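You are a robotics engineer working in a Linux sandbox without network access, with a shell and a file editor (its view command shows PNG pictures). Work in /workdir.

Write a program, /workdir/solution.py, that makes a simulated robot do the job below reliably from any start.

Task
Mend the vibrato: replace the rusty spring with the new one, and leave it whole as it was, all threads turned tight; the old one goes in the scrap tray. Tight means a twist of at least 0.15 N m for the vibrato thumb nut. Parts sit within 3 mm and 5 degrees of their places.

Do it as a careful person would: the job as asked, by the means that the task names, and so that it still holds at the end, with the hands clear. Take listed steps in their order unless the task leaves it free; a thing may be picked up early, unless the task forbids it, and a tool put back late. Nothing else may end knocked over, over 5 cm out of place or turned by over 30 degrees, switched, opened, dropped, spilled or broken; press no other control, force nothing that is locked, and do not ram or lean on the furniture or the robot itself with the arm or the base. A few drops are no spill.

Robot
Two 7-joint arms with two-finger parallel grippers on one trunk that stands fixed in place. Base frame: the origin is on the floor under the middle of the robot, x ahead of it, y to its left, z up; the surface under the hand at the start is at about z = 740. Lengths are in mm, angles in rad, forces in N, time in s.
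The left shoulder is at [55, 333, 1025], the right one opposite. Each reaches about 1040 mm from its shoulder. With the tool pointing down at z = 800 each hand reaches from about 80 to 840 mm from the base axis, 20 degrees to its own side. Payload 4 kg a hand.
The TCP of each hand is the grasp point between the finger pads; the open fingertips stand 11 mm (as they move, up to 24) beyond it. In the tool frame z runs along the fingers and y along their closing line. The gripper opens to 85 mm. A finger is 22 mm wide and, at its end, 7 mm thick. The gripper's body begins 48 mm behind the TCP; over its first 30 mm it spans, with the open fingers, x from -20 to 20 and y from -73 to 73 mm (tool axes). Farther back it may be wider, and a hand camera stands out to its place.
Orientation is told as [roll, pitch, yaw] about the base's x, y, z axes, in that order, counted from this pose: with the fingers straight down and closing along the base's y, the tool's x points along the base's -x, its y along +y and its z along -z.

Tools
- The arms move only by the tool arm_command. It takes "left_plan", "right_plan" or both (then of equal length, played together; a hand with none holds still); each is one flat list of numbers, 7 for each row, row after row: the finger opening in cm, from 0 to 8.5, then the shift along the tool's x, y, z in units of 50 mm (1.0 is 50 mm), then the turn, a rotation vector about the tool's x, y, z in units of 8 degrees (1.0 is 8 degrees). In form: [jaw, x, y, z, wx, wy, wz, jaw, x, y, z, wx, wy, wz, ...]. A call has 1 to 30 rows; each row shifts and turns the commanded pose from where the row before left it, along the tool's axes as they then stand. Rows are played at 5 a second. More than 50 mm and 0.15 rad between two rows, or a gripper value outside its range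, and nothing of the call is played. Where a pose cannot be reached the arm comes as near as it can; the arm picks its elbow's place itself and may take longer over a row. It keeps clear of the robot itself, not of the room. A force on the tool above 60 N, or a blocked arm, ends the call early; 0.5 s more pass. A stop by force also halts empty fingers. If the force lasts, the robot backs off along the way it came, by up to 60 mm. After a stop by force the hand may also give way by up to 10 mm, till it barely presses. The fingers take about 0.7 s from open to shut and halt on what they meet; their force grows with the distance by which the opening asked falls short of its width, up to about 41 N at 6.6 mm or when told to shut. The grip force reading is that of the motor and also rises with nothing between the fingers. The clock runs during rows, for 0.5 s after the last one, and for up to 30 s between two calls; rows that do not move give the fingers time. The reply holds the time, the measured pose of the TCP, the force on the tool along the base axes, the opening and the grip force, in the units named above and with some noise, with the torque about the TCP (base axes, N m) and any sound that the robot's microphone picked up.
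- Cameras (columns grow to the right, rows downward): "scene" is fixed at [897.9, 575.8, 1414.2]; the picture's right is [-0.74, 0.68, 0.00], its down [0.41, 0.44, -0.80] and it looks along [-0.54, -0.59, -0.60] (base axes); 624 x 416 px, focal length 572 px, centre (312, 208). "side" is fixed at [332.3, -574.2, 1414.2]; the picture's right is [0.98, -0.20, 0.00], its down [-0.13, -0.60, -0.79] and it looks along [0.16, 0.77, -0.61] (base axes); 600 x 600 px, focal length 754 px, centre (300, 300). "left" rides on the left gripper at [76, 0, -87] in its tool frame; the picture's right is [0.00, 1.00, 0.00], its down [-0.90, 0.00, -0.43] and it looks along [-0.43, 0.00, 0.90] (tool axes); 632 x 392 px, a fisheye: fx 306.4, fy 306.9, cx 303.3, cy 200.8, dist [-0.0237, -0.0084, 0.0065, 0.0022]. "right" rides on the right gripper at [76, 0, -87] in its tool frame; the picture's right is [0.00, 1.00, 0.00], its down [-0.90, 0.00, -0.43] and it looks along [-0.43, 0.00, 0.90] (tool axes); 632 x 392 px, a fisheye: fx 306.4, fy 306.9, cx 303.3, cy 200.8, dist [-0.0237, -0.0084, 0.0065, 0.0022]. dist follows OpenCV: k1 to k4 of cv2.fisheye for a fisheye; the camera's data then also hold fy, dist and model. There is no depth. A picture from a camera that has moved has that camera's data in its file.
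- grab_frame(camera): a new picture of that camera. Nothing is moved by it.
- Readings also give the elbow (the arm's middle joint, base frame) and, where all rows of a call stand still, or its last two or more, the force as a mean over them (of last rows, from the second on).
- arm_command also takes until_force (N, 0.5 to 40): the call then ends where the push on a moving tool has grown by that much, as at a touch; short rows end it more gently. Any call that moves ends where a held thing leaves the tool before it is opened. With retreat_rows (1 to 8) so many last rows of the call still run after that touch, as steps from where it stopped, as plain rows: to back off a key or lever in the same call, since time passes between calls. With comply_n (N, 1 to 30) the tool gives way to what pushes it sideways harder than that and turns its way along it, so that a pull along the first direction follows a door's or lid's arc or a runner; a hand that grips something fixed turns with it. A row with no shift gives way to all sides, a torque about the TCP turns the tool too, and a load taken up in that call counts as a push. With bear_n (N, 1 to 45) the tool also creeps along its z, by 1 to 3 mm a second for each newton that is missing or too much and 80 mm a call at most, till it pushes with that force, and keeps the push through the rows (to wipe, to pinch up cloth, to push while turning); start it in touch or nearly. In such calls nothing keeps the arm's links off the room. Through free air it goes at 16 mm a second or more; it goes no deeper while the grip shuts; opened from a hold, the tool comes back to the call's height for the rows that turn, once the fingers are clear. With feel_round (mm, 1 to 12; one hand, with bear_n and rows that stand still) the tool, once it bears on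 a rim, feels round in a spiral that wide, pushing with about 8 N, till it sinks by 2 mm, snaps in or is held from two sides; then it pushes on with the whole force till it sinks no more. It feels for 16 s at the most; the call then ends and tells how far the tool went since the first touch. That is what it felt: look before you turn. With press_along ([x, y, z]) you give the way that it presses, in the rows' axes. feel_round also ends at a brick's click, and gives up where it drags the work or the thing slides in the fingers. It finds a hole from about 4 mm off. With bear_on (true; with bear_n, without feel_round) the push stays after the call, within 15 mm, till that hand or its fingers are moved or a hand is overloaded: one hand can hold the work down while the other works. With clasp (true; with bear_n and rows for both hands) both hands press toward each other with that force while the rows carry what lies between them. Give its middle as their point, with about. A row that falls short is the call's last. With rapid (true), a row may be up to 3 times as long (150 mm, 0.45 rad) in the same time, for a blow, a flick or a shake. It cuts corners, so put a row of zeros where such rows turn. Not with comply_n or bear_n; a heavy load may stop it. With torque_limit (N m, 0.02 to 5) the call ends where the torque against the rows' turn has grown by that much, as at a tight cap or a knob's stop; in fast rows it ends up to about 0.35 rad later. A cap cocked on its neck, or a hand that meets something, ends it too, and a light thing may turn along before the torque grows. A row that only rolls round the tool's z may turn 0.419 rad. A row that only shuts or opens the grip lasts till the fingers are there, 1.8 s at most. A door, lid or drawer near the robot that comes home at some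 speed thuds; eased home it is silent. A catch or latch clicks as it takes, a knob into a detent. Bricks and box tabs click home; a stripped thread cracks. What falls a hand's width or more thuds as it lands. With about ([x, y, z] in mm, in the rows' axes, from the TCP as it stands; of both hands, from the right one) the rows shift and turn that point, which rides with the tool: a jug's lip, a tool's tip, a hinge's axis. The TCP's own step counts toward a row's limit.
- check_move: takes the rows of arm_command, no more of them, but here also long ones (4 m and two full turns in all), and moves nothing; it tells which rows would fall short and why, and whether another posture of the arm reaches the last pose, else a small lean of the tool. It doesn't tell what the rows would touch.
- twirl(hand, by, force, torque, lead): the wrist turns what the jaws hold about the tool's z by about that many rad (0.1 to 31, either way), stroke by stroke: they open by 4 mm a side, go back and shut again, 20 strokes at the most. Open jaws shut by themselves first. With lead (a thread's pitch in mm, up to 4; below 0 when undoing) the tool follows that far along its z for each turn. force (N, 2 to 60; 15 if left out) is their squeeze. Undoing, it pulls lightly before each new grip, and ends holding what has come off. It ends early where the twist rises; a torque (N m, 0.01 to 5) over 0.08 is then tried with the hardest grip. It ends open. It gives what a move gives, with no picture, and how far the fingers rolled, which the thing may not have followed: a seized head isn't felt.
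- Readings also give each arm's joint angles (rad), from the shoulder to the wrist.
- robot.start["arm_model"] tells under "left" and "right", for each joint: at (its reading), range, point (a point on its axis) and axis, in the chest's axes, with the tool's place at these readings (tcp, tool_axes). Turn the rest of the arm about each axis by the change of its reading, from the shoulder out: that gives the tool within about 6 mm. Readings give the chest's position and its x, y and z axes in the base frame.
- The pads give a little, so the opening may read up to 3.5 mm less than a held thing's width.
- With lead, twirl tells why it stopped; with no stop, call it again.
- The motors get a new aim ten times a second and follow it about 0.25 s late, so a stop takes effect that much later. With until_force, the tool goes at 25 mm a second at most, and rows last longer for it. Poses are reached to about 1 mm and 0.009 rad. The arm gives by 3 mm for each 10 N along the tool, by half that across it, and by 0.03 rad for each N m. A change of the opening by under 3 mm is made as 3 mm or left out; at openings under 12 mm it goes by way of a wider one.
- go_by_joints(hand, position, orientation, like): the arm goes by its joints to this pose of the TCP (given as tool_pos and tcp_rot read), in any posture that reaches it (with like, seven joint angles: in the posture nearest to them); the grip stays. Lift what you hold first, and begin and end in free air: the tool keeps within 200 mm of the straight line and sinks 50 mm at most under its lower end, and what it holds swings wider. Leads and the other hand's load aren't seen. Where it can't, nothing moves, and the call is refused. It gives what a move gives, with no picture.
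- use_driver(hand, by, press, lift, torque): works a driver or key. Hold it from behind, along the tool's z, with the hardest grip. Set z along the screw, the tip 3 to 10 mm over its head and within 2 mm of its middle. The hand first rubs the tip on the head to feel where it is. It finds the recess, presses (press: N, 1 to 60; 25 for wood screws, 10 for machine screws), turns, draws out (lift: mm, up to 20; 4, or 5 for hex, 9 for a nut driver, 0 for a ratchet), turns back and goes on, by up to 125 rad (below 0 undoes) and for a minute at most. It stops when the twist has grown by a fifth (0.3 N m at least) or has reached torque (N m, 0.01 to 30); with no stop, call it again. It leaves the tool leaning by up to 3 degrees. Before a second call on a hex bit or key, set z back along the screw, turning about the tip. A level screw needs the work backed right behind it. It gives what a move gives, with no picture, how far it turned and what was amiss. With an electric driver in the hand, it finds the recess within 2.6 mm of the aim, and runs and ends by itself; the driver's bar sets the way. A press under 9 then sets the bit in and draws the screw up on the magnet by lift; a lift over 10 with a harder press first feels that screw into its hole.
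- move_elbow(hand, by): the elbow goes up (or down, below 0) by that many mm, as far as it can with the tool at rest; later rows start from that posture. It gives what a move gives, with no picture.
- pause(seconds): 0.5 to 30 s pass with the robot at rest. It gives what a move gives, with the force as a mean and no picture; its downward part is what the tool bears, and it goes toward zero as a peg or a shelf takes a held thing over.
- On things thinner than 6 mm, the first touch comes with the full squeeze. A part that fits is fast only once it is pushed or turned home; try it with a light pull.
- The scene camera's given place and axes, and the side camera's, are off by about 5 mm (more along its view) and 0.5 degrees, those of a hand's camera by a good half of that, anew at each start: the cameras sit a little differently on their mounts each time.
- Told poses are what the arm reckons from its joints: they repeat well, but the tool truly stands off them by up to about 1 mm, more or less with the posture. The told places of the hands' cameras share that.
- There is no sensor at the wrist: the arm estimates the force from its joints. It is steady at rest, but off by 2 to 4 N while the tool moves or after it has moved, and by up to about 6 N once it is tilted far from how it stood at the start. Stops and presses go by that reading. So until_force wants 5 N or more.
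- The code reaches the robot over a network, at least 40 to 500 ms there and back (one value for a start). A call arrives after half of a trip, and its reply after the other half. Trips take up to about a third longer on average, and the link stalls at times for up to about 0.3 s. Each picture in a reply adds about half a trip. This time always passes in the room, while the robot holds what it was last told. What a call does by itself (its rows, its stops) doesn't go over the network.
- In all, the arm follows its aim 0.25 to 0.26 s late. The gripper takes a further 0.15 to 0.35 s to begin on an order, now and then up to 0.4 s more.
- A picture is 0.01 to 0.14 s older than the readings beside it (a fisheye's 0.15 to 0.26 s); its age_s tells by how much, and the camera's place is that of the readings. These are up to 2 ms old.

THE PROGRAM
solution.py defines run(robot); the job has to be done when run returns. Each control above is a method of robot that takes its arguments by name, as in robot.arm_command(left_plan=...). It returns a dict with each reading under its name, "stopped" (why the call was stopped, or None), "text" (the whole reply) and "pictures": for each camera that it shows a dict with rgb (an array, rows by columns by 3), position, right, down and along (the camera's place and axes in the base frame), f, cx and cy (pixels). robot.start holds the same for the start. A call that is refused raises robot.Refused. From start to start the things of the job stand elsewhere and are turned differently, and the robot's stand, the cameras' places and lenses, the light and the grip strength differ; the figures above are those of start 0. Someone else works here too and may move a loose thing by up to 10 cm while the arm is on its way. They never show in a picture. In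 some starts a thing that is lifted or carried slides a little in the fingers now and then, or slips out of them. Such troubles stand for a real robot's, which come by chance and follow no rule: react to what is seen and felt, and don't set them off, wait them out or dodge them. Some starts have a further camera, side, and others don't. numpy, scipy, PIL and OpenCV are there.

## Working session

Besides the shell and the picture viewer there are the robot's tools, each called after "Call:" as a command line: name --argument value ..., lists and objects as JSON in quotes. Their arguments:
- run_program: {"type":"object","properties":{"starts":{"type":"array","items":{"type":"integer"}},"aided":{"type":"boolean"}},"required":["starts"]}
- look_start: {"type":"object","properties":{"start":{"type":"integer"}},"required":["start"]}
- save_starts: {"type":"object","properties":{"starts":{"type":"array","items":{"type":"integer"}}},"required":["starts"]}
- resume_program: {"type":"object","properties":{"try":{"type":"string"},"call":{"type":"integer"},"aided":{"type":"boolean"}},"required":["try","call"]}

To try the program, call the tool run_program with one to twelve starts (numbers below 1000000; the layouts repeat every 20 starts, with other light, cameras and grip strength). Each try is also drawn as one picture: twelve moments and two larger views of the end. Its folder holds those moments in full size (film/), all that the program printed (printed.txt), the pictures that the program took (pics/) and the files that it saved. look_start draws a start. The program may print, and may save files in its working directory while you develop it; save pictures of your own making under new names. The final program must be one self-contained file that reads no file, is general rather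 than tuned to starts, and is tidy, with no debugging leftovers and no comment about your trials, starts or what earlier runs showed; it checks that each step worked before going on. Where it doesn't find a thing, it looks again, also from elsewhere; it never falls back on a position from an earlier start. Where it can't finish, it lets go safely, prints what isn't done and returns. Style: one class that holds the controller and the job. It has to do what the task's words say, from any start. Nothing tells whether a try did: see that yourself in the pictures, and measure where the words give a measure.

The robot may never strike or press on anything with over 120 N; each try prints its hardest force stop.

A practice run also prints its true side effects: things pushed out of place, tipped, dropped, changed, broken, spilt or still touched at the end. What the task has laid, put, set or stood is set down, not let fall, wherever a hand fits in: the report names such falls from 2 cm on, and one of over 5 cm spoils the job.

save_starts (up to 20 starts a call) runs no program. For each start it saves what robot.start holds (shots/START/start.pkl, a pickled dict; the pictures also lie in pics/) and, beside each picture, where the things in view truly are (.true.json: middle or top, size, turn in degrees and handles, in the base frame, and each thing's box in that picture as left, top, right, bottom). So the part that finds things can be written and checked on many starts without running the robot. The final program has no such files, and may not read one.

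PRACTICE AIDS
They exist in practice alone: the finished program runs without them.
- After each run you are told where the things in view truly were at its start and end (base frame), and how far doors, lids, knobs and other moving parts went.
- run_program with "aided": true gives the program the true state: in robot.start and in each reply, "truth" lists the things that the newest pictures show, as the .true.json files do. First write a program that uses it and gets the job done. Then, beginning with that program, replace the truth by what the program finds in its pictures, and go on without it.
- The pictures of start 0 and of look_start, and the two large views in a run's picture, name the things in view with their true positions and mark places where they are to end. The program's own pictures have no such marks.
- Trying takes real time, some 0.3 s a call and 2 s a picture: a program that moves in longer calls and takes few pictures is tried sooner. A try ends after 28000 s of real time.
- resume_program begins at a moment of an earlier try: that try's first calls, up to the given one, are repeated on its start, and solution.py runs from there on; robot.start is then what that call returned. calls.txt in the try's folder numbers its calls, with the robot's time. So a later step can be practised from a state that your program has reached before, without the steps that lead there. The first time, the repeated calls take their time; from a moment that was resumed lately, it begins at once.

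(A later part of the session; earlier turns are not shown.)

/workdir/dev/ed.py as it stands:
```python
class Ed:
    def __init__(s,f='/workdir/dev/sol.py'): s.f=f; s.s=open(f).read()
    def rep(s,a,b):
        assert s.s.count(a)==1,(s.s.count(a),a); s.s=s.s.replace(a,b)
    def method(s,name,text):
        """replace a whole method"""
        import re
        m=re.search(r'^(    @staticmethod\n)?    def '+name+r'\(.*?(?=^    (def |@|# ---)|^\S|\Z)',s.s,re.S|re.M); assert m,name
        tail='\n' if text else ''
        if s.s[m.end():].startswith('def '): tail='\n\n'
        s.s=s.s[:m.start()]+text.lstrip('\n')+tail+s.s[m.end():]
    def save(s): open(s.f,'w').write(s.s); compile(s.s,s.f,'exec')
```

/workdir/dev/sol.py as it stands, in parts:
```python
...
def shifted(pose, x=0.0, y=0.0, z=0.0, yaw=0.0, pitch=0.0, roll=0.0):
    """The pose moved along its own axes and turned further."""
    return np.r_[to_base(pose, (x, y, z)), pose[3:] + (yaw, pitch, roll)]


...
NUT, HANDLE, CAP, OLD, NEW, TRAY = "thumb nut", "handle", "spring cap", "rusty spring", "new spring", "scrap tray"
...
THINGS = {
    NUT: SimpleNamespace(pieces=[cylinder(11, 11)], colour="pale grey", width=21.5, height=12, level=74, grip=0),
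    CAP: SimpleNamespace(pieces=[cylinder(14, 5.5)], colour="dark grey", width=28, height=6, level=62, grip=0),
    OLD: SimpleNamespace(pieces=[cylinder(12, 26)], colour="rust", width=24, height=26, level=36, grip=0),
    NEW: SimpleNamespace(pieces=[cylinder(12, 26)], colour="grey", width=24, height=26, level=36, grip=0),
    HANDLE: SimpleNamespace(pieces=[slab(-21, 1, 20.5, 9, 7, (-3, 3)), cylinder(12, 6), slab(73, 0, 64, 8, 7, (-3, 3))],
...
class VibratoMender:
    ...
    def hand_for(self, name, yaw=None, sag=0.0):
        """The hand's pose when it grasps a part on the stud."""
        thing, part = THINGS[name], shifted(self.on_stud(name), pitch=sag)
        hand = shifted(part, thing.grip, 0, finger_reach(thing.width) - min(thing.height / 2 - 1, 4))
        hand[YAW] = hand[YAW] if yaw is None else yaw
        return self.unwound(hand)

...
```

```bash
cd /workdir/dev && sed -n 800,1160p sol.py
```

```text
        lying = abs(np.sin(pose[PITCH])) > 0.9
        lean = 0.0 if name == HANDLE else pose[PITCH]
        # Polished flanks mirror the ground and do not show.
        points = to_base(make_pose((0, 0, 0), 0, lean), points * ((0.73, 0.73, 1) if name == NEW and lying else 1))
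        if name == NUT and lying:
            points = slab(0, 0, 5.4, 10, 3, (6.0,))
        elif name in (NUT, CAP) and not lying:
            points[:, Z] = np.maximum(points[:, Z], points[:, Z].max() - 2)
        if Y in free and (name in (HANDLE, TRAY) or lying):
            free += (YAW,)
        level, share = self.fit([(points, feature)], shifted(pose, pitch=-lean), [view], free, reaches)
        bodies = [to_base(level, piece) for piece in (THINGS[name].pieces if name == HANDLE else [points])]
        image = view.features[name]
        inside, rim, around = (self.covered(view, bodies, grow) & np.isfinite(image) for grow in (0, 3, 6))
        inside, around = (image[mask].sum() / (mask.sum() + 10) for mask in (inside, around & ~rim))
        contrast = inside - 1.5 * around if name in (NUT, CAP) else inside
        return shifted(level, pitch=lean), share * ramp(contrast, 40, 70)

    def handle_on_vibrato(self):
        """The pose of a handle that lies or leans on the vibrato, from what sticks out beyond the plate, or None."""
        def pattern(bar):
            return [(bar < 0, (bar > 3) & (bar < 13))]

        views = [self.look_at(shifted(self.site, x, y), self.site[YAW] + turn, 190)
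                 for x, y, turn in ((0, 30, -QUARTER), (-60, -26, 0), (0, -80, QUARTER))]
        model = [self.model(HANDLE, view) for view in views][0]
        near = self.distance_map(self.boxes(self.site, VIBRATO_BOXES[:1]))[::2, ::2].ravel() < 60
        fits = []
        for height in (5, 20, 35, 50, 65):
            rough, _ = self.match(views, self.site[Z] + height, [(HANDLE, 3)], [(0, 0, 89, 8, 0)], pattern, near)
            for turn, pitch in product((0, np.pi), (-0.22, 0, 0.22)):
                start = shifted(shifted(rough, yaw=turn, pitch=pitch), -48)
                pose, share = self.fit(model, start, views, (X, Y, Z, YAW, PITCH), (14, 10, 6, 4, 3))
                bodies = [to_base(pose, piece) for piece in THINGS[HANDLE].pieces]
                inside = [view.features[HANDLE][self.covered(view, bodies)] for view in views]
                fill = min(np.nansum(pixels) / (np.isfinite(pixels).sum() + 50) for pixels in inside)
                fits.append((pose, share * ramp(fill, 40, 85) - 0.1 * self.failures_at(pose)))
        pose, score = max(fits, key=lambda fit: fit[1])
        return pose if score > 0.4 else None

    def look_at(self, spot, yaw, height, beyond=30):
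        """Bring the camera over a spot, and so the hand beyond it, as far as the arm reaches, and take a picture."""
        for back, turn in product((0, 30, 60, 100, 150), (0, QUARTER, -QUARTER, np.pi)):
            hand = shifted(make_pose((*spot[:2], self.site[Z] + height), yaw + turn), beyond)
            toward = self.shoulder[:2] - hand[:2]
            hand[:2] += back * toward / np.linalg.norm(toward)
            if self.reachable(hand) and self.gap(to_base(hand, hand_points(60)), self.obstacles()) > 8:
                self.travel(hand, None if self.held else 60)
                break
        return self.look()

    def failures_at(self, pose):
        return sum(apart(pose, place) < 8 for place in self.failures)

    def find(self, name):
        """Look for a loose thing: where it was seen last, from several sides, and then all over the table."""
        last = self.loose.get(name, self.site)
        yaw = last[YAW] if name == HANDLE else self.aim["right"][YAW]
        middle = shifted(last, THINGS[name].grip)
        close = 185 if name == TRAY else 125
        lookouts = [(middle, yaw, close), (middle, yaw + QUARTER, 190), (middle, yaw - QUARTER, 190)]
        lookouts += [(shifted(self.site, x, y), self.site[YAW] + turn, 200) for turn in (0, QUARTER, -QUARTER)
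                     for x, y in ((-150, 60), (-150, -140), (30, -140), (60, 90), (-330, 0))]
        checked = []
        for count, (spot, yaw, height) in enumerate(lookouts):
            if name == HANDLE and count == 1:
                pose = self.handle_on_vibrato()
                if pose is not None:
                    self.loose[name] = pose
                    return pose
            for closer in range(3):
                view = self.look_at(spot, yaw, height, 60 if height == close and name not in (HANDLE, TRAY) else 30)
                found = [(share - 0.3 * self.failures_at(pose), pose) for pose, share in self.detect(name, view)
                         if sum(apart(pose, other) < 10 for _, other in checked) < 2]
                if not found:
                    break
                score, pose = max(found, key=lambda fit: fit[0] - apart(fit[1], spot) / 600)
                middle = shifted(pose, THINGS[name].grip)
                if closer > 0 or height == close and apart(middle, spot) < 25:
                    score *= apart(middle, view.eye) < 0.8 * (view.eye[Z] - pose[Z])
                    checked.append((score, self.which_side_up(pose, view) if name == NUT else pose))
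                    if score > 0.6:
                        self.loose[name] = checked[-1][1]
                        return self.loose[name]
                spot, yaw, height = middle, (pose[YAW] if name == HANDLE else yaw + QUARTER * (height == close)), close
        if not any(score > 0 for score, _ in checked):
            raise RuntimeError(f"the {name} is nowhere to be seen")
        self.loose[name] = max(checked, key=lambda fit: fit[0])[1]
        return self.loose[name]

    def which_side_up(self, pose, view):
        """A standing nut that shows its hole is upside down."""
        if pose[PITCH] == 0:
            rings = [self.project(view, to_base(pose, slab(0, 0, r, r, r, (6,)))) for r in (1.5, 7)]
            hole, face = np.median(cv2.remap(view.light, *cv2.split(np.float32(rings)), cv2.INTER_NEAREST), axis=1)
            if hole < 0.7 * face:
                return make_pose(pose[:3], pose[YAW], np.pi)
        return pose

    def lies_face_down(self, pose, view):
        """The handle's nose bends to one side, so its outline tells which face is up."""
        upright, mirrored = (self.fit_resting(HANDLE, [(face, HANDLE)], pose, view)[1]
                             for face in (HANDLE_FACE, HANDLE_FACE[::-1] * (1, -1, 1)))
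        return mirrored > upright + 0.06

    # ------------------------------------------------- picking and placing

    @staticmethod
    def grasp_pose(name, pose, yaw, tilt, room):
        """The hand's pose for a grasp whose lowest finger corner stays within this much under the part's middle."""
        sine, cosine = abs(np.sin(tilt)), np.cos(tilt)
        depth = np.clip((room - 11 * sine) / cosine, min(1, room), 4)
        aside = max(0.0, 11 - (room - depth * cosine) / sine) * np.sign(tilt) if sine > 0.05 else 0.0
        at = make_pose(to_base(pose, (THINGS[name].grip, 0, 0)), yaw, tilt)
        return shifted(at, -aside, 0, finger_reach(THINGS[name].width) - depth)

    def ways_to_hold(self, name, pose):
        """Yaws of the hand that suit the part as it lies, each with the part's pitch and yaw as the hand sees them."""
        if name == HANDLE:
            return [(pose[YAW] + turn, pose[PITCH], turn) for turn in (0.0, np.pi)]
        if abs(np.sin(pose[PITCH])) < 0.1:
            return [(self.site[YAW] + k * np.pi / 12, pose[PITCH], 0.0) for k in range(24)]
        ways = [(pose[YAW] + turn, wrap(pose[PITCH] * np.cos(turn), np.pi), 0.0) for turn in (0, np.pi)]
        ways = [(yaw, abs(pitch) if abs(pitch) > 1.2 else pitch, 0.0) for yaw, pitch, _ in ways]
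        if name == NUT and self.nut_axis is not None:
            ways = [(yaw, pitch * np.sign(self.nut_axis[:2] @ (np.cos(yaw), np.sin(yaw))), 0.0)
                    for yaw, pitch, _ in ways]
        return ways + [(pose[YAW] + turn, pose[PITCH], -turn) for turn in (QUARTER, -QUARTER)]

    def plan_grasp(self, name, pose):
        """The grasp with room for the fingers that leaves the part most nearly upright in the hand, or None."""
        thing, boxes = THINGS[name], self.obstacles(but=name)
        middle, upright = to_base(pose, (thing.grip, 0, 0)), abs(np.sin(pose[PITCH])) < 0.5
        half = thing.height / 2 if upright and name != HANDLE else thing.width / 2
        room = max(min(middle[Z] - self.support(middle), half) - 1, 2.0)
        depths = {room, 2.0} if name == HANDLE else {room, 1.0, min(room, 3 - thing.height / 4)}
        shifts = product((0, 15, 30, -12, 60, 90, -68), (0,)) if name == HANDLE else product((0,), (0, 4, -4))
        plans = []
        for (yaw, pitch, turn), (along, aside) in product(self.ways_to_hold(name, pose), shifts):
            width = thing.height if abs(np.sin(turn)) > 0.5 else thing.width + abs(along) / 45
            tilts = {0.0} if turn else {0.0, np.clip(pitch, -0.4, MAX_TILT), 0.4}
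            for tilt, depth, spare in product(tilts, depths, (14, 8)):
                hand = shifted(self.grasp_pose(name, shifted(pose, along), yaw, tilt, depth), aside)
                if not self.reachable(hand) or not (upright or depth > 0):
                    continue
                gap = min(self.gap(to_base(raised(hand, lift), hand_points(width + spare)), boxes) for lift in (0, 20))
                lean = 0.0 if name == OLD and not tilt else abs(wrap(pitch - tilt)) + abs(turn)
                cost = (12 * lean + 4 * (lean > 0.05) - min(gap, 6) + (room - depth) / 4 + (14 - spare) / 3
                        + 6 * bool(along or aside) + abs(along) / 10
                        + 0.6 * abs(self.unwound(hand)[YAW] - self.aim["right"][YAW])
                        + self.doubt(to_base(hand, fingertips(width + spare))))
                if gap > 1:
                    plans.append(SimpleNamespace(cost=cost, hand=hand, jaw=width + spare, width=width,
                                                 yaw=turn, pitch=wrap(pitch - tilt)))
        for plan in sorted(plans, key=lambda plan: plan.cost)[:12]:
            if plan.hand[PITCH] == 0 or self.arm_can_reach(plan.hand):
                return plan
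        return None

    def doubt(self, tips):
        """How much speaks against putting the fingertips here: things seen on the mat, and earlier bumps."""
        nearness = [np.linalg.norm(tips[:, None] - bump, axis=-1).min(axis=1).mean() for bump in self.bumps]
        return 12 * np.mean(~self.bare_mat[self.cells(tips)]) + 12 * ramp(np.array(nearness), 12, 0).sum()

    def arm_can_reach(self, goal):
        start, goal = self.aim["right"], self.unwound(goal)
        over = make_pose((*goal[:2], max(start[Z], goal[Z] + 80)), goal[YAW], goal[PITCH])
        jaw = self.jaw["right"]
        rows = self.rows(start, over, jaw, 45, most=25) + self.rows(over, goal, jaw, 45, most=5)
        reply = self.robot.check_move(right_plan=[float(value) for row in rows for value in row])
        return "short" not in reply["text"]

    def close_on(self, name, pose, width=None, yaw=0.0, pitch=0.0):
        """Shut the fingers on a part that is believed to have this pose. Tells whether they found it."""
        width = THINGS[name].width if width is None else width
        self.move(jaw=width - 8, loaded=True)
        if abs(self.reading["right_grip_width"] - width) > 2.5:
            self.move(jaw=width + 16, loaded=True)
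            return False
        offset = to_own(self.measured(), pose[:3]) * (1, 0, 1)
        self.held = SimpleNamespace(name=name, width=width, offset=offset, yaw=yaw, pitch=pitch,
                                    face_down=False, to_be_parked=False)
        self.loose.pop(name, None)
        return True

    def let_go(self):
        name, pose = self.held.name, self.held_pose(self.measured())
        jaw, self.held = self.held.width + 13, None
        self.move(jaw=jaw, loaded=True, wait=1)
        return name, pose

    def pick_up(self, name):
        """One try at a loose part: find it, look again from close by, grasp it and lift it. Gives its old pose."""
        pose = self.find(name)
        plan = self.plan_grasp(name, pose)
        if plan is None and HANDLE not in self.stack:
            self.left_hand_away()
            plan = self.plan_grasp(name, pose)
        if plan is None:
            self.failures.append(pose)
            raise InterruptedError(f"there is no room to grasp the {name}")
        self.travel(raised(plan.hand, THINGS[name].height / 2 + 22), plan.jaw)
        view = self.look()
        near, share = self.fit_resting(name, self.model(name, view), pose, view)
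        if share < 0.45 or apart(near, pose) > 5:
            self.failures.append(pose)
            if self.failures_at(pose) < 2:
                raise InterruptedError(f"the {name} is not where it was a moment ago")
            near = pose
        hand = self.unwound(plan.hand)
        hand[:2] = to_base(near, to_own(pose, hand[:3]))[:2]
        hand[YAW] += wrap(near[YAW] - pose[YAW])
        self.move_fully(raised(hand, THINGS[name].height / 2 + 10))
        touch = self.lower(hand, step=2.5, expected=hand[Z] + 0.5)
        blocked = touch is not None and touch > hand[Z] + 3
        if blocked:
            self.bumps.append(to_base(hand, fingertips(plan.jaw)))
        if blocked or not self.close_on(name, near, plan.width, plan.yaw, plan.pitch):
            self.move(raised(self.aim["right"], 40))
            self.failures.append(pose)
            raise InterruptedError(f"the fingers missed the {name}")
        self.failures, self.bumps = [], []
        self.held.face_down = name == HANDLE and self.lies_face_down(near, view)
        self.bare_mat |= (self.distance_map(self.boxes_round(name, near)) < 6) & (self.distance_map([self.board]) < -6)
        self.move_fully(raised(self.aim["right"], 12), step=6)
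        return near

    def fetch(self, name):
        """Take a loose part so that it sits upright in the hand, standing it up or turning it over if need be."""
        for _ in range(6):
            on_the_ground = self.pick_up(name)[Z] < self.site[Z] + THINGS[name].width
            by_the_middle = name != HANDLE or abs(self.held.offset[X] + THINGS[name].grip) < 8
            if name == OLD or (on_the_ground and by_the_middle and abs(self.held.pitch) < 0.12 and not self.held.yaw):
                if not self.held.face_down:
                    return
                self.turn_over()
            self.park()
        raise RuntimeError(f"the {name} would not come upright")

    def free_spot(self, margin):
        """A pose of the hand at which its part rests on bare mat, as nearly upright as the wrist allows."""
        held, here = self.held, self.aim["right"]
        goal = 0.0 if abs(held.pitch) < 1.2 else np.copysign(QUARTER, held.pitch)
        tilt = 0.0 if abs(held.pitch) < 0.12 or held.yaw else np.clip(goal - held.pitch, -MAX_TILT, MAX_TILT)
        part = to_base(make_pose(held.offset, held.yaw, held.pitch), self.body(held.name))
        fingers, boxes = hand_points(held.width + 14), self.obstacles(margin=margin)
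        room = CELL * cv2.distanceTransform(self.bare_mat.astype(np.uint8), cv2.DIST_L2, 5)
        roomy = room[::4, ::4] > 22
        spots, berth = GRID[::4, ::4][roomy], shifted(self.site, *BERTHS[held.name]) if held.name in BERTHS else here
        costs = np.linalg.norm(spots - berth[:2], axis=1) - 3 * np.minimum(room[::4, ::4][roomy], 40)
        options = []
        for yaw in self.site[YAW] + QUARTER * np.arange(4):
            level = make_pose((0, 0, 0), yaw, tilt)
            lowest = min(to_base(level, part)[:, Z].min(), to_base(level, fingers)[:, Z].min())
            shift = to_base(level, held.offset + (THINGS[held.name].grip * np.cos(held.yaw), 0, 0))
            spin = abs(self.unwound(make_pose(here[:3], yaw, tilt))[YAW] - here[YAW]) / 4
            spin += 2 * abs(wrap(yaw + held.yaw - self.site[YAW])) if held.name == HANDLE else 0
            options += [(cost + 40 * spin, make_pose((*(spot - shift[:2]), self.site[Z] - lowest), yaw, tilt))
                        for spot, cost in zip(spots, costs)]
        asked = 0
        for _, hand in sorted(options, key=lambda option: option[0]):
            if room[self.cells(to_base(hand, part))].min() < 10 or not self.reachable(raised(hand, 90)):
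                continue
            if self.gap(to_base(raised(hand, 1.5), np.vstack([fingers, part])), boxes) < 7:
                continue
            asked += 1
            if not tilt or (asked % 15 == 1 and self.arm_can_reach(hand)):
                return hand
        return None

    def set_down(self, hand):
        """Lower the held part until it touches, near this pose of the hand, and let go."""
        self.travel(raised(hand, 20 if self.held.name == HANDLE else 12))
        hand = self.unwound(hand)
        touch = self.lower(raised(hand, -18), step=2, expected=hand[Z] + 0.5)
        if touch is None or touch > hand[Z] + (16 if self.held.name == HANDLE else 9):
            self.held.offset -= (0, 0, self.measured()[Z] - hand[Z]) @ axes(hand)
            self.move(raised(hand, 40))
            self.bare_mat[np.linalg.norm(GRID - hand[:2], axis=-1) < 30] = False
            raise InterruptedError(f"the {self.held.name} has slid in the fingers, or something is in its way")
        name, pose = self.let_go()
        self.loose[name] = pose
        self.nut_axis = axes(pose)[:, 2] if name == NUT and abs(pose[PITCH]) > 1.2 else None
        self.move_fully(raised(self.aim["right"], 35))

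    def park(self):
        self.held.to_be_parked = True
        for margin in (22, 8):
            hand = self.free_spot(margin)
            if hand is not None:
                return self.set_down(hand)
        raise RuntimeError(f"there is no free place for the {self.held.name}")

    def scrap(self):
        """Set the rusty spring down in the middle of the tray."""
        tray = self.loose[TRAY]
        lowest = to_base(self.held_pose(np.zeros(6)), self.body(OLD))[:, Z].min()
        floor = raised(tray, TRAY_FLOOR - TRAY_RIM / 2)
        hands = []
        for turn in QUARTER * np.arange(4):
            hand = shifted(shifted(floor, yaw=turn), *-self.held.offset[:2], -lowest)
            gap = self.gap(to_base(raised(hand, 1), hand_points(38)), self.obstacles())
            if self.reachable(raised(hand, 40)):
                hands.append((min(gap, 8) - abs(self.unwound(hand)[YAW] - self.aim["right"][YAW]), hand))
        if not hands:
            raise RuntimeError("the tray is out of reach")
        hand = max(hands, key=lambda option: option[0])[1]
        self.travel(raised(hand, TRAY_RIM + 5))
        view = self.look()
        near, share = self.fit_resting(TRAY, self.model(TRAY, view), tray, view)
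        if (share < 0.45 or apart(near, tray) > 6) and apart(self.find(TRAY), tray) > 6:
            raise InterruptedError("the tray is not where it was")
        self.set_down(hand)
        self.check_scrapped()

    def in_tray(self, pose):
        return (np.abs(to_own(self.loose[TRAY], pose[:3]))[:2] < (45, 33)).all()

    def check_scrapped(self):
        self.find(TRAY)
        seen = [pose for pose, _ in self.detect(OLD, self.look()) if self.in_tray(pose)]
        self.loose[OLD] = seen[0] if seen else self.find(OLD)
        if not self.in_tray(self.loose[OLD]):
            raise InterruptedError("the rusty spring is not in the tray")

    # ------------------------------------------------------- the left hand

    def left_hand_away(self):
        if self.rest is not None:
            self.move(raised(self.aim["left"], -8), hand="left")
            self.move(self.aim["left"] + np.r_[axes(self.rest) @ (45, 0, 0), 0, 0, 0], hand="left")
            self.move(self.aim["left"] + np.r_[axes(self.rest) @ (70, 0, 120), 0, 0, 0], hand="left")
            self.rest = None

    def set_rest(self):
        """Bring the shut left fingers just under the tail of the handle; while they bear it, they slide along."""
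        rest = shifted(shifted(self.site, 137, 0, THINGS[HANDLE].level - 1.5, pitch=REST_PITCH), 11, 0, 10)
        rest[YAW] = self.aim["left"][YAW] + wrap(rest[YAW] - self.aim["left"][YAW])
        clamped = NUT in self.stack and self.nut_rise == 0
        if clamped or HANDLE not in self.stack:
            self.left_hand_away()
            for back, up in ((70, 110), (40, -10), (0, -10)):
                self.move_fully(rest + np.r_[axes(self.site) @ (back, 0, up), 0, 0, 0], 0, hand="left")
        self.rest = self.site.copy()
        self.move(rest, hand="left", step=2.5, wait=1)

    def roll_left_hand(self, jaw, back, angle):
        """Set the left fingers, draw the hand back along them, and roll it about them."""
        rows = [(0, 0)] * 5 + [(-back / 4 / 50, 0)] * 4 + [(0, np.degrees(angle) / 12 / 8)] * 12
        plan = [float(value) for z, turn in rows for value in (jaw / 10, 0, 0, z, 0, 0, turn)]
        self.reading.update(self.robot.arm_command(left_plan=plan))
        self.aim["left"], self.jaw["left"] = self.measured("left"), jaw

    def turn_over(self):
        """Turn the held handle onto its other face: the left hand takes it by the tail and rolls half a turn."""
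        self.held.to_be_parked = True
        self.left_hand_away()
        away, sense = self.aim["left"], -np.copysign(1, self.reading["left_joint angles"][6])
        left = shifted(raised(away, 40), z=-100)
        handle = shifted(shifted(left, pitch=-QUARTER), -112)
        self.travel(shifted(handle, *-self.held.offset))
```

```bash
cd /workdir/dev && sed -n 1160,1500p sol.py
```

```text
        self.travel(shifted(handle, *-self.held.offset))
        hand = self.aim["right"]
        try:
            self.move_fully(raised(away, 40), 40, "left")
            self.move_fully(left, hand="left", step=10, wait=1, until_force=15)
            self.move(jaw=8, hand="left", loaded=True)
            if self.reading["left_grip_width"] < 12:
                raise InterruptedError("the left hand missed the handle")
            self.loose[HANDLE] = self.let_go()[1]
            self.move_fully(shifted(hand, z=30))
            self.roll_left_hand(8, 0, sense * np.pi)
            for deeper in (7, 16):
                self.move(shifted(hand, z=-deeper), step=5, until_force=10)
                if self.close_on(HANDLE, handle):
                    return
            raise InterruptedError("the handle was lost in turning it over")
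        finally:
            rolled = Rotation.from_matrix(axes(away).T @ axes(self.aim["left"])).magnitude()
            self.roll_left_hand(40, 70, -sense * rolled)
            self.move(away, 0, "left")

    # ------------------------------------------------------ work at the stud

    def hand_for(self, name, yaw=None, sag=0.0):
        """The hand's pose when it grasps a part on the stud."""
        thing, part = THINGS[name], shifted(self.on_stud(name), pitch=sag)
        hand = shifted(part, thing.grip, 0, finger_reach(thing.width) - min(thing.height / 2 - 1, 4))
        hand[YAW] = hand[YAW] if yaw is None else yaw
        return self.unwound(hand)

    def stroke_yaw(self, sense):
        """The yaw over the stud from which the wrist can make a whole stroke in this sense."""
        hand = make_pose(self.site[:3], self.aim["right"][YAW])
        return hand[YAW] - sense * STROKE / 2 - self.wrist_angle(hand)

    def hover_over_stud(self, hand_pose, jaw=None):
        """Hover over the pose that hand_pose() gives until the vibrato is seen to stand still."""
        for _ in range(5):
            hand = hand_pose()
            lowest = to_base(hand, self.right_hand_points(self.jaw["right"] if jaw is None else jaw))[:, Z].min()
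            self.travel(raised(hand, self.site[Z] + STUD_TOP + 14 - lowest), jaw)
            if self.check_vibrato():
                return self.unwound(hand_pose())
        raise RuntimeError("the vibrato does not stand still")

    def take_off(self, name):
        """Lift the topmost part off the stud. The handle may have sagged onto the roller."""
        for sag in (0.0, SAG) if name == HANDLE else (0.0,):
            hand = self.hover_over_stud(lambda: self.hand_for(name, sag=sag), THINGS[name].width + 14)
            touch = self.lower(hand, step=4, expected=hand[Z] + 0.5)
            if (touch is None or touch < hand[Z] + 3) and self.close_on(name, self.on_stud(name)):
                self.stack.remove(name)
                return self.lift_off_stud(hand)
        self.not_on_stud(name)

    def not_on_stud(self, name):
        self.move(raised(self.aim["right"], 50))
        self.loose[name] = self.on_stud(name)
        self.stack.remove(name)
        raise InterruptedError(f"the {name} is not on the stud")

    def lift_off_stud(self, hand):
        self.move_fully(raised(hand, STUD_TOP + 7 - THINGS[self.held.name].level), step=4)

    def nut_is_free(self, hand):
        """Pull lightly: a nut that is still on its thread holds the hand back."""
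        before = self.measured()[Z]
        for lift in (2.5, 6.0):
            self.move(raised(hand, lift), wait=2, loaded=True)
            lags = self.measured()[Z] < min(before + 0.85 * lift - 0.2, hand[Z] + lift - 0.8)
            if lags or self.reading["right_wrist_force"][Z] < -PULL:
                self.move(hand, loaded=True)
                return False
        return True

    def turn_nut(self, hand, sense):
        """One stroke with the nut in the fingers, following its thread. Gives the hand's new pose."""
        end = hand + (0, 0, sense * THREAD_PITCH * STROKE / (2 * np.pi), sense * STROKE, 0, 0)
        self.nut_rise = np.clip(self.nut_rise + end[Z] - hand[Z], 0, THREAD_LENGTH)
        self.move_fully(end, loaded=True)
        return end

    def close_on_nut(self, hand):
        return self.close_on(NUT, raised(hand, 4 - finger_reach(THINGS[NUT].width)))

    def reach_for_nut(self):
        """Bring the open fingers round the nut, ready for a stroke that undoes it. Gives the hand's pose."""
        hand = self.hover_over_stud(lambda: self.hand_for(NUT, self.stroke_yaw(1)), THINGS[NUT].width + 14)
        hand = raised(hand, self.nut_rise)
        self.lower(hand, step=4, expected=hand[Z] + 0.5)
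        return hand

    def unscrew(self):
        """Turn the nut up stroke by stroke; near the end of its thread, try after each whether it lifts off."""
        hand = self.reach_for_nut()
        if not self.close_on_nut(hand):
            self.not_on_stud(NUT)
        for _ in range(18):
            hand = self.turn_nut(hand, 1)
            if self.nut_rise > THREAD_LENGTH - 2 and self.nut_is_free(hand):
                self.stack.remove(NUT)
                return
            self.let_go()
            hand = shifted(hand, yaw=-STROKE)
            self.move_fully(hand)
            if not self.close_on_nut(hand):
                raise InterruptedError("the nut is not between the fingers")
        raise RuntimeError("the nut does not come off")

    def check_grasp(self):
        """Look at the part in the fingers; set it down again if it has slid or sits off the middle.

        Reflections can shift its outline, so each new grasp of the same part is judged more leniently.
        """
        name, view = self.held.name, self.look()
        pose = self.held_pose(self.measured())
        seen, share = self.fit_resting(name, self.model(name, view), pose, view, (10, 6, 3, 3), (X,))
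        slide = to_own(pose, seen[:3])[X]
        off_middle = self.held.offset[X] + THINGS[name].grip + slide
        has_slid = share > 0.5 and max(abs(slide), abs(off_middle) - 0.5) > 1.5 + 0.6 * self.regrasps[name]
        if has_slid or self.held.to_be_parked:
            self.regrasps[name] += bool(has_slid)
            self.park()
            raise InterruptedError(f"the {name} did not sit well in the fingers")

    def seat_pose(self, yaw):
        """The hand's pose when the part that it holds is home on the stud."""
        home = self.on_stud(self.held.name)
        home[YAW] = yaw
        return shifted(home, *-self.held.offset)

    def feel_way_home(self, home):
        """Lower the held part to its seat. Where it stands on an edge, slide it round in a spiral until it sinks."""
        turns = np.sqrt(np.arange(1, 97) * 4 * np.pi)
        spiral = (0.11 * turns * (np.cos(turns), np.sin(turns))).T
        hand = home.copy()
        for _ in range(4):
            level = self.lower(raised(hand, -5), expected=home[Z])
            if level is None or level < home[Z] + 1.8:
                return level is not None
            for stretch in np.split(spiral, 16):
                path = [make_pose((*(hand[:2] + step), level - 1.5), home[YAW]) for step in stretch]
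                self.move(path[-1], via=path[:-1], loaded=True)
                if self.measured()[Z] < level - 0.8:
                    break
            else:
                return False
            hand[:2] = self.measured()[:2]
        return False

    def put_on(self):
        """Slip the held part over the stud and let go of it once it is home."""
        self.check_grasp()
        name = self.held.name
        home = self.hover_over_stud(lambda: self.seat_pose(self.site[YAW]))
        self.move_fully(raised(home, STUD_TOP - THINGS[name].level + 3), step=4)
        seated = self.feel_way_home(home)
        hand = make_pose((*self.aim["right"][:2], home[Z]), home[YAW])
        if not seated:
            self.lift_off_stud(hand)
            self.park()
            raise InterruptedError(f"the {name} would not go home")
        self.stack.append(self.let_go()[0])
        self.move_fully(raised(hand, STUD_TOP - THINGS[name].level + 11))

    def screw_on(self):
        """Set the nut on the stud and turn it until it has taken the thread."""
        self.check_grasp()
        for aside in (0, 0, 1.2, -1.2):
            hand = shifted(self.hover_over_stud(lambda: self.seat_pose(self.stroke_yaw(-1))), aside, 0, THREAD_LENGTH)
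            self.move_fully(raised(hand, 5), step=4)
            touch = self.lower(raised(hand, -6), step=1.0, expected=hand[Z] - 1)
            if touch is None:
                break
            hand[Z] = touch - 1
            self.stack.append(NUT)
            self.nut_rise = THREAD_LENGTH
            hand = self.turn_nut(hand, -1)
            if not self.nut_is_free(hand):
                self.let_go()
                self.move(raised(hand, 30))
                return
            self.move(hand, loaded=True)
            self.turn_nut(hand, 1)
            self.stack.remove(NUT)
        self.move_fully(raised(self.aim["right"], 12))
        self.park()
        raise InterruptedError("the nut would not take the thread")

    def twirl_nut(self):
        """Turn the nut down by about one turn. Tells whether the twist is reached and the nut turns no further."""
        self.reading.update(self.robot.twirl(hand="right", by=7.0, force=20, lead=THREAD_PITCH, torque=TWIST))
        self.aim["right"], self.jaw["right"] = self.measured(), self.reading["right_grip_width"]
        rolled = abs(self.reading["fingers rolled"])
        self.nut_rise = max(0.0, self.nut_rise - THREAD_PITCH * rolled / (2 * np.pi))
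        return "torque asked for" in (self.reading["stopped"] or "") and rolled < 0.15

    def tighten(self):
        """Twirl the nut tight. The hand drifts as it twirls, so it is set on the nut anew for each turn."""
        seat = self.hover_over_stud(lambda: self.hand_for(NUT, self.stroke_yaw(-1)), THINGS[NUT].width + 12)
        tight = False
        for _ in range(14):
            hand = make_pose(raised(seat, self.nut_rise + 0.5)[:3], self.aim["right"][YAW])
            touch = self.lower(hand, step=4)
            if touch is not None and touch > hand[Z] + 3:
                break
            tight = self.twirl_nut()
            if tight or self.jaw["right"] < THINGS[NUT].width:
                break
        self.move_fully(make_pose(raised(self.aim["right"], 30)[:3], self.aim["right"][YAW]))
        if not tight:
            raise InterruptedError("the nut did not come tight")

    def handle_swing(self):
        """How far the handle is turned out of line; endless if its tail is not seen or the nut is not felt home."""
        self.hover_over_stud(lambda: self.hand_for(NUT, self.site[YAW] - QUARTER))
        view, home = self.look(), self.on_stud(HANDLE)
        pose, _ = self.fit(self.model(HANDLE, view), home, [view], (YAW,), (14, 8, 5, 3, 3))
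        tail = view.features[HANDLE][self.covered(view, [to_base(pose, HANDLE_TAIL)])]
        self.nut_rise = max(0.0, self.measure_nut_top() - self.on_stud(NUT)[Z] - THINGS[NUT].height / 2)
        is_home = self.nut_rise < 2 and (tail > 50).sum() >= (tail < 50).sum() / 2
        return abs(pose[YAW] - home[YAW]) if is_home else np.inf

    def slacken_nut(self):
        if self.held:
            self.let_go()
        hand = self.reach_for_nut()
        if not self.close_on_nut(hand):
            raise InterruptedError("the nut is not between the fingers")
        self.turn_nut(hand, 1)
        self.let_go()
        self.move(raised(self.aim["right"], 30))

    def straighten_handle(self):
        """Shut the fingers on the loose handle where it ought to lie."""
        hand = self.hover_over_stud(lambda: shifted(self.hand_for(HANDLE), 35), THINGS[HANDLE].width + 30)
        self.lower(hand, step=4, expected=hand[Z] + 0.5)
        if not self.close_on(HANDLE, self.on_stud(HANDLE)):
            raise InterruptedError("the handle is not between the fingers")
        self.let_go()
        self.move(raised(hand, 30))

    # ------------------------------------------------------------- the job

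    def get_hold_of(self, name):
        if self.held and name in self.stack:
            self.let_go()
        if self.held:
            return
        if name not in self.stack:
            self.fetch(name)
        elif name == NUT:
            self.unscrew()
        else:
            self.take_off(name)

    def bring(self, name, deliver):
        self.get_hold_of(name)
        deliver()

    def insist(self, step, *arguments):
        """Take a step, and take it again whenever something comes between."""
        for _ in range(14):
            try:
                return step(*arguments)
            except InterruptedError as trouble:
                print(f"Trying again: {trouble}.")
        raise RuntimeError("too many tries went wrong")

    def prepare(self):
        self.take_stock()
        self.hover_over_stud(lambda: self.hand_for(NUT), 36)

    def discard(self):
        """A rusty spring that has slipped into the tray is set down anew, unless the fingers cannot get at it."""
        if len(self.failures) > 2 and self.in_tray(self.where(OLD)):
            self.failures, self.bumps = [], []
            return self.check_scrapped()
        self.bring(OLD, self.scrap)

    def inspect(self):
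        """Check the mended vibrato. Straighten a handle that has swung aside, and refit one that is not home."""
        for allowed in (IN_LINE, IN_LINE, NEARLY_IN_LINE):
            swing = self.insist(self.handle_swing)
            if swing < allowed:
                return
            if allowed == NEARLY_IN_LINE:
                raise RuntimeError("the handle still is not home")
            if np.isfinite(swing):
                print(f"The handle is {np.degrees(swing):.1f} degrees out of line, so it is straightened.")
                self.insist(self.slacken_nut)
                self.insist(self.straighten_handle)
            else:
                print("The handle is not home, so it is put on anew.")
                for part in ((NUT, self.park), (HANDLE, self.park), (HANDLE, self.put_on), (NUT, self.screw_on)):
                    self.insist(self.bring, *part)
            self.insist(self.tighten)

    def withdraw(self):
        """Put down whatever is still held and take both hands clear."""
        try:
            if self.held and self.held.name not in self.stack:
                self.insist(lambda: self.held and self.park())
        except (RuntimeError, self.robot.Refused) as trouble:
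            print(f"Could not lay the part aside: {trouble}.")
        if self.held:
            self.let_go()
        if self.site is not None:
            self.rise()
            self.left_hand_away()

    def run(self):
        steps = [("find the vibrato", self.find_vibrato),
                 ("take stock and support the handle", self.prepare),
                 ("take off the thumb nut", self.bring, NUT, self.park),
                 ("take off the handle", self.bring, HANDLE, self.park),
                 ("take off the spring cap", self.bring, CAP, self.park),
                 ("put the rusty spring in the scrap tray", self.discard),
                 ("put on the new spring", self.bring, NEW, self.put_on),
                 ("put the spring cap back", self.bring, CAP, self.put_on),
                 ("put the handle back", self.bring, HANDLE, self.put_on),
                 ("screw the thumb nut on", self.bring, NUT, self.screw_on),
                 ("tighten the thumb nut", self.tighten),
                 ("leave the handle and the nut home", self.inspect)]
        try:
            while steps:
                self.insist(*steps[0][1:])
                steps.pop(0)
            print("The vibrato is mended.")
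        except Exception as trouble:
            print(f"Stopped: {trouble}. Not done: {'; '.join(step[0] for step in steps)}.")
        self.withdraw()


def run(robot):
    VibratoMender(robot).run()
```

```bash
cd /workdir/dev && cat > /tmp/e1.py <<'EOF'
from ed import Ed
e=Ed()
e.rep("shifted(self.hand_for(HANDLE), 35), THINGS[HANDLE].width + 30)", "shifted(self.hand_for(HANDLE), 35, 0, -2), THINGS[HANDLE].width + 30)")
e.save()
EOF
python - <<'EOF'
import sys; sys.path.insert(0,'.'); exec(open('/tmp/e1.py').read())
EOF
awk 'length>120' sol.py; grep -n "35, 0, -2" sol.py; python -c "import ast;ast.parse(open('sol.py').read())"; python -m pyflakes sol.py 2>&1 | head; cp sol.py /workdir/solution.py; cp sol.py sol_final2.py; md5sum sol.py /workdir/solution.py; grep -nE "open\(|pickle|truth|_RESUME|_SWING" /workdir/solution.py
```

```text
1395:        hand = self.hover_over_stud(lambda: shifted(self.hand_for(HANDLE), 35, 0, -2), THINGS[HANDLE].width + 30)
python3.13: No module named pyflakes
ae32bb90f5c9b56aef279dabe67a2a14  sol.py
ae32bb90f5c9b56aef279dabe67a2a14  /workdir/solution.py
```

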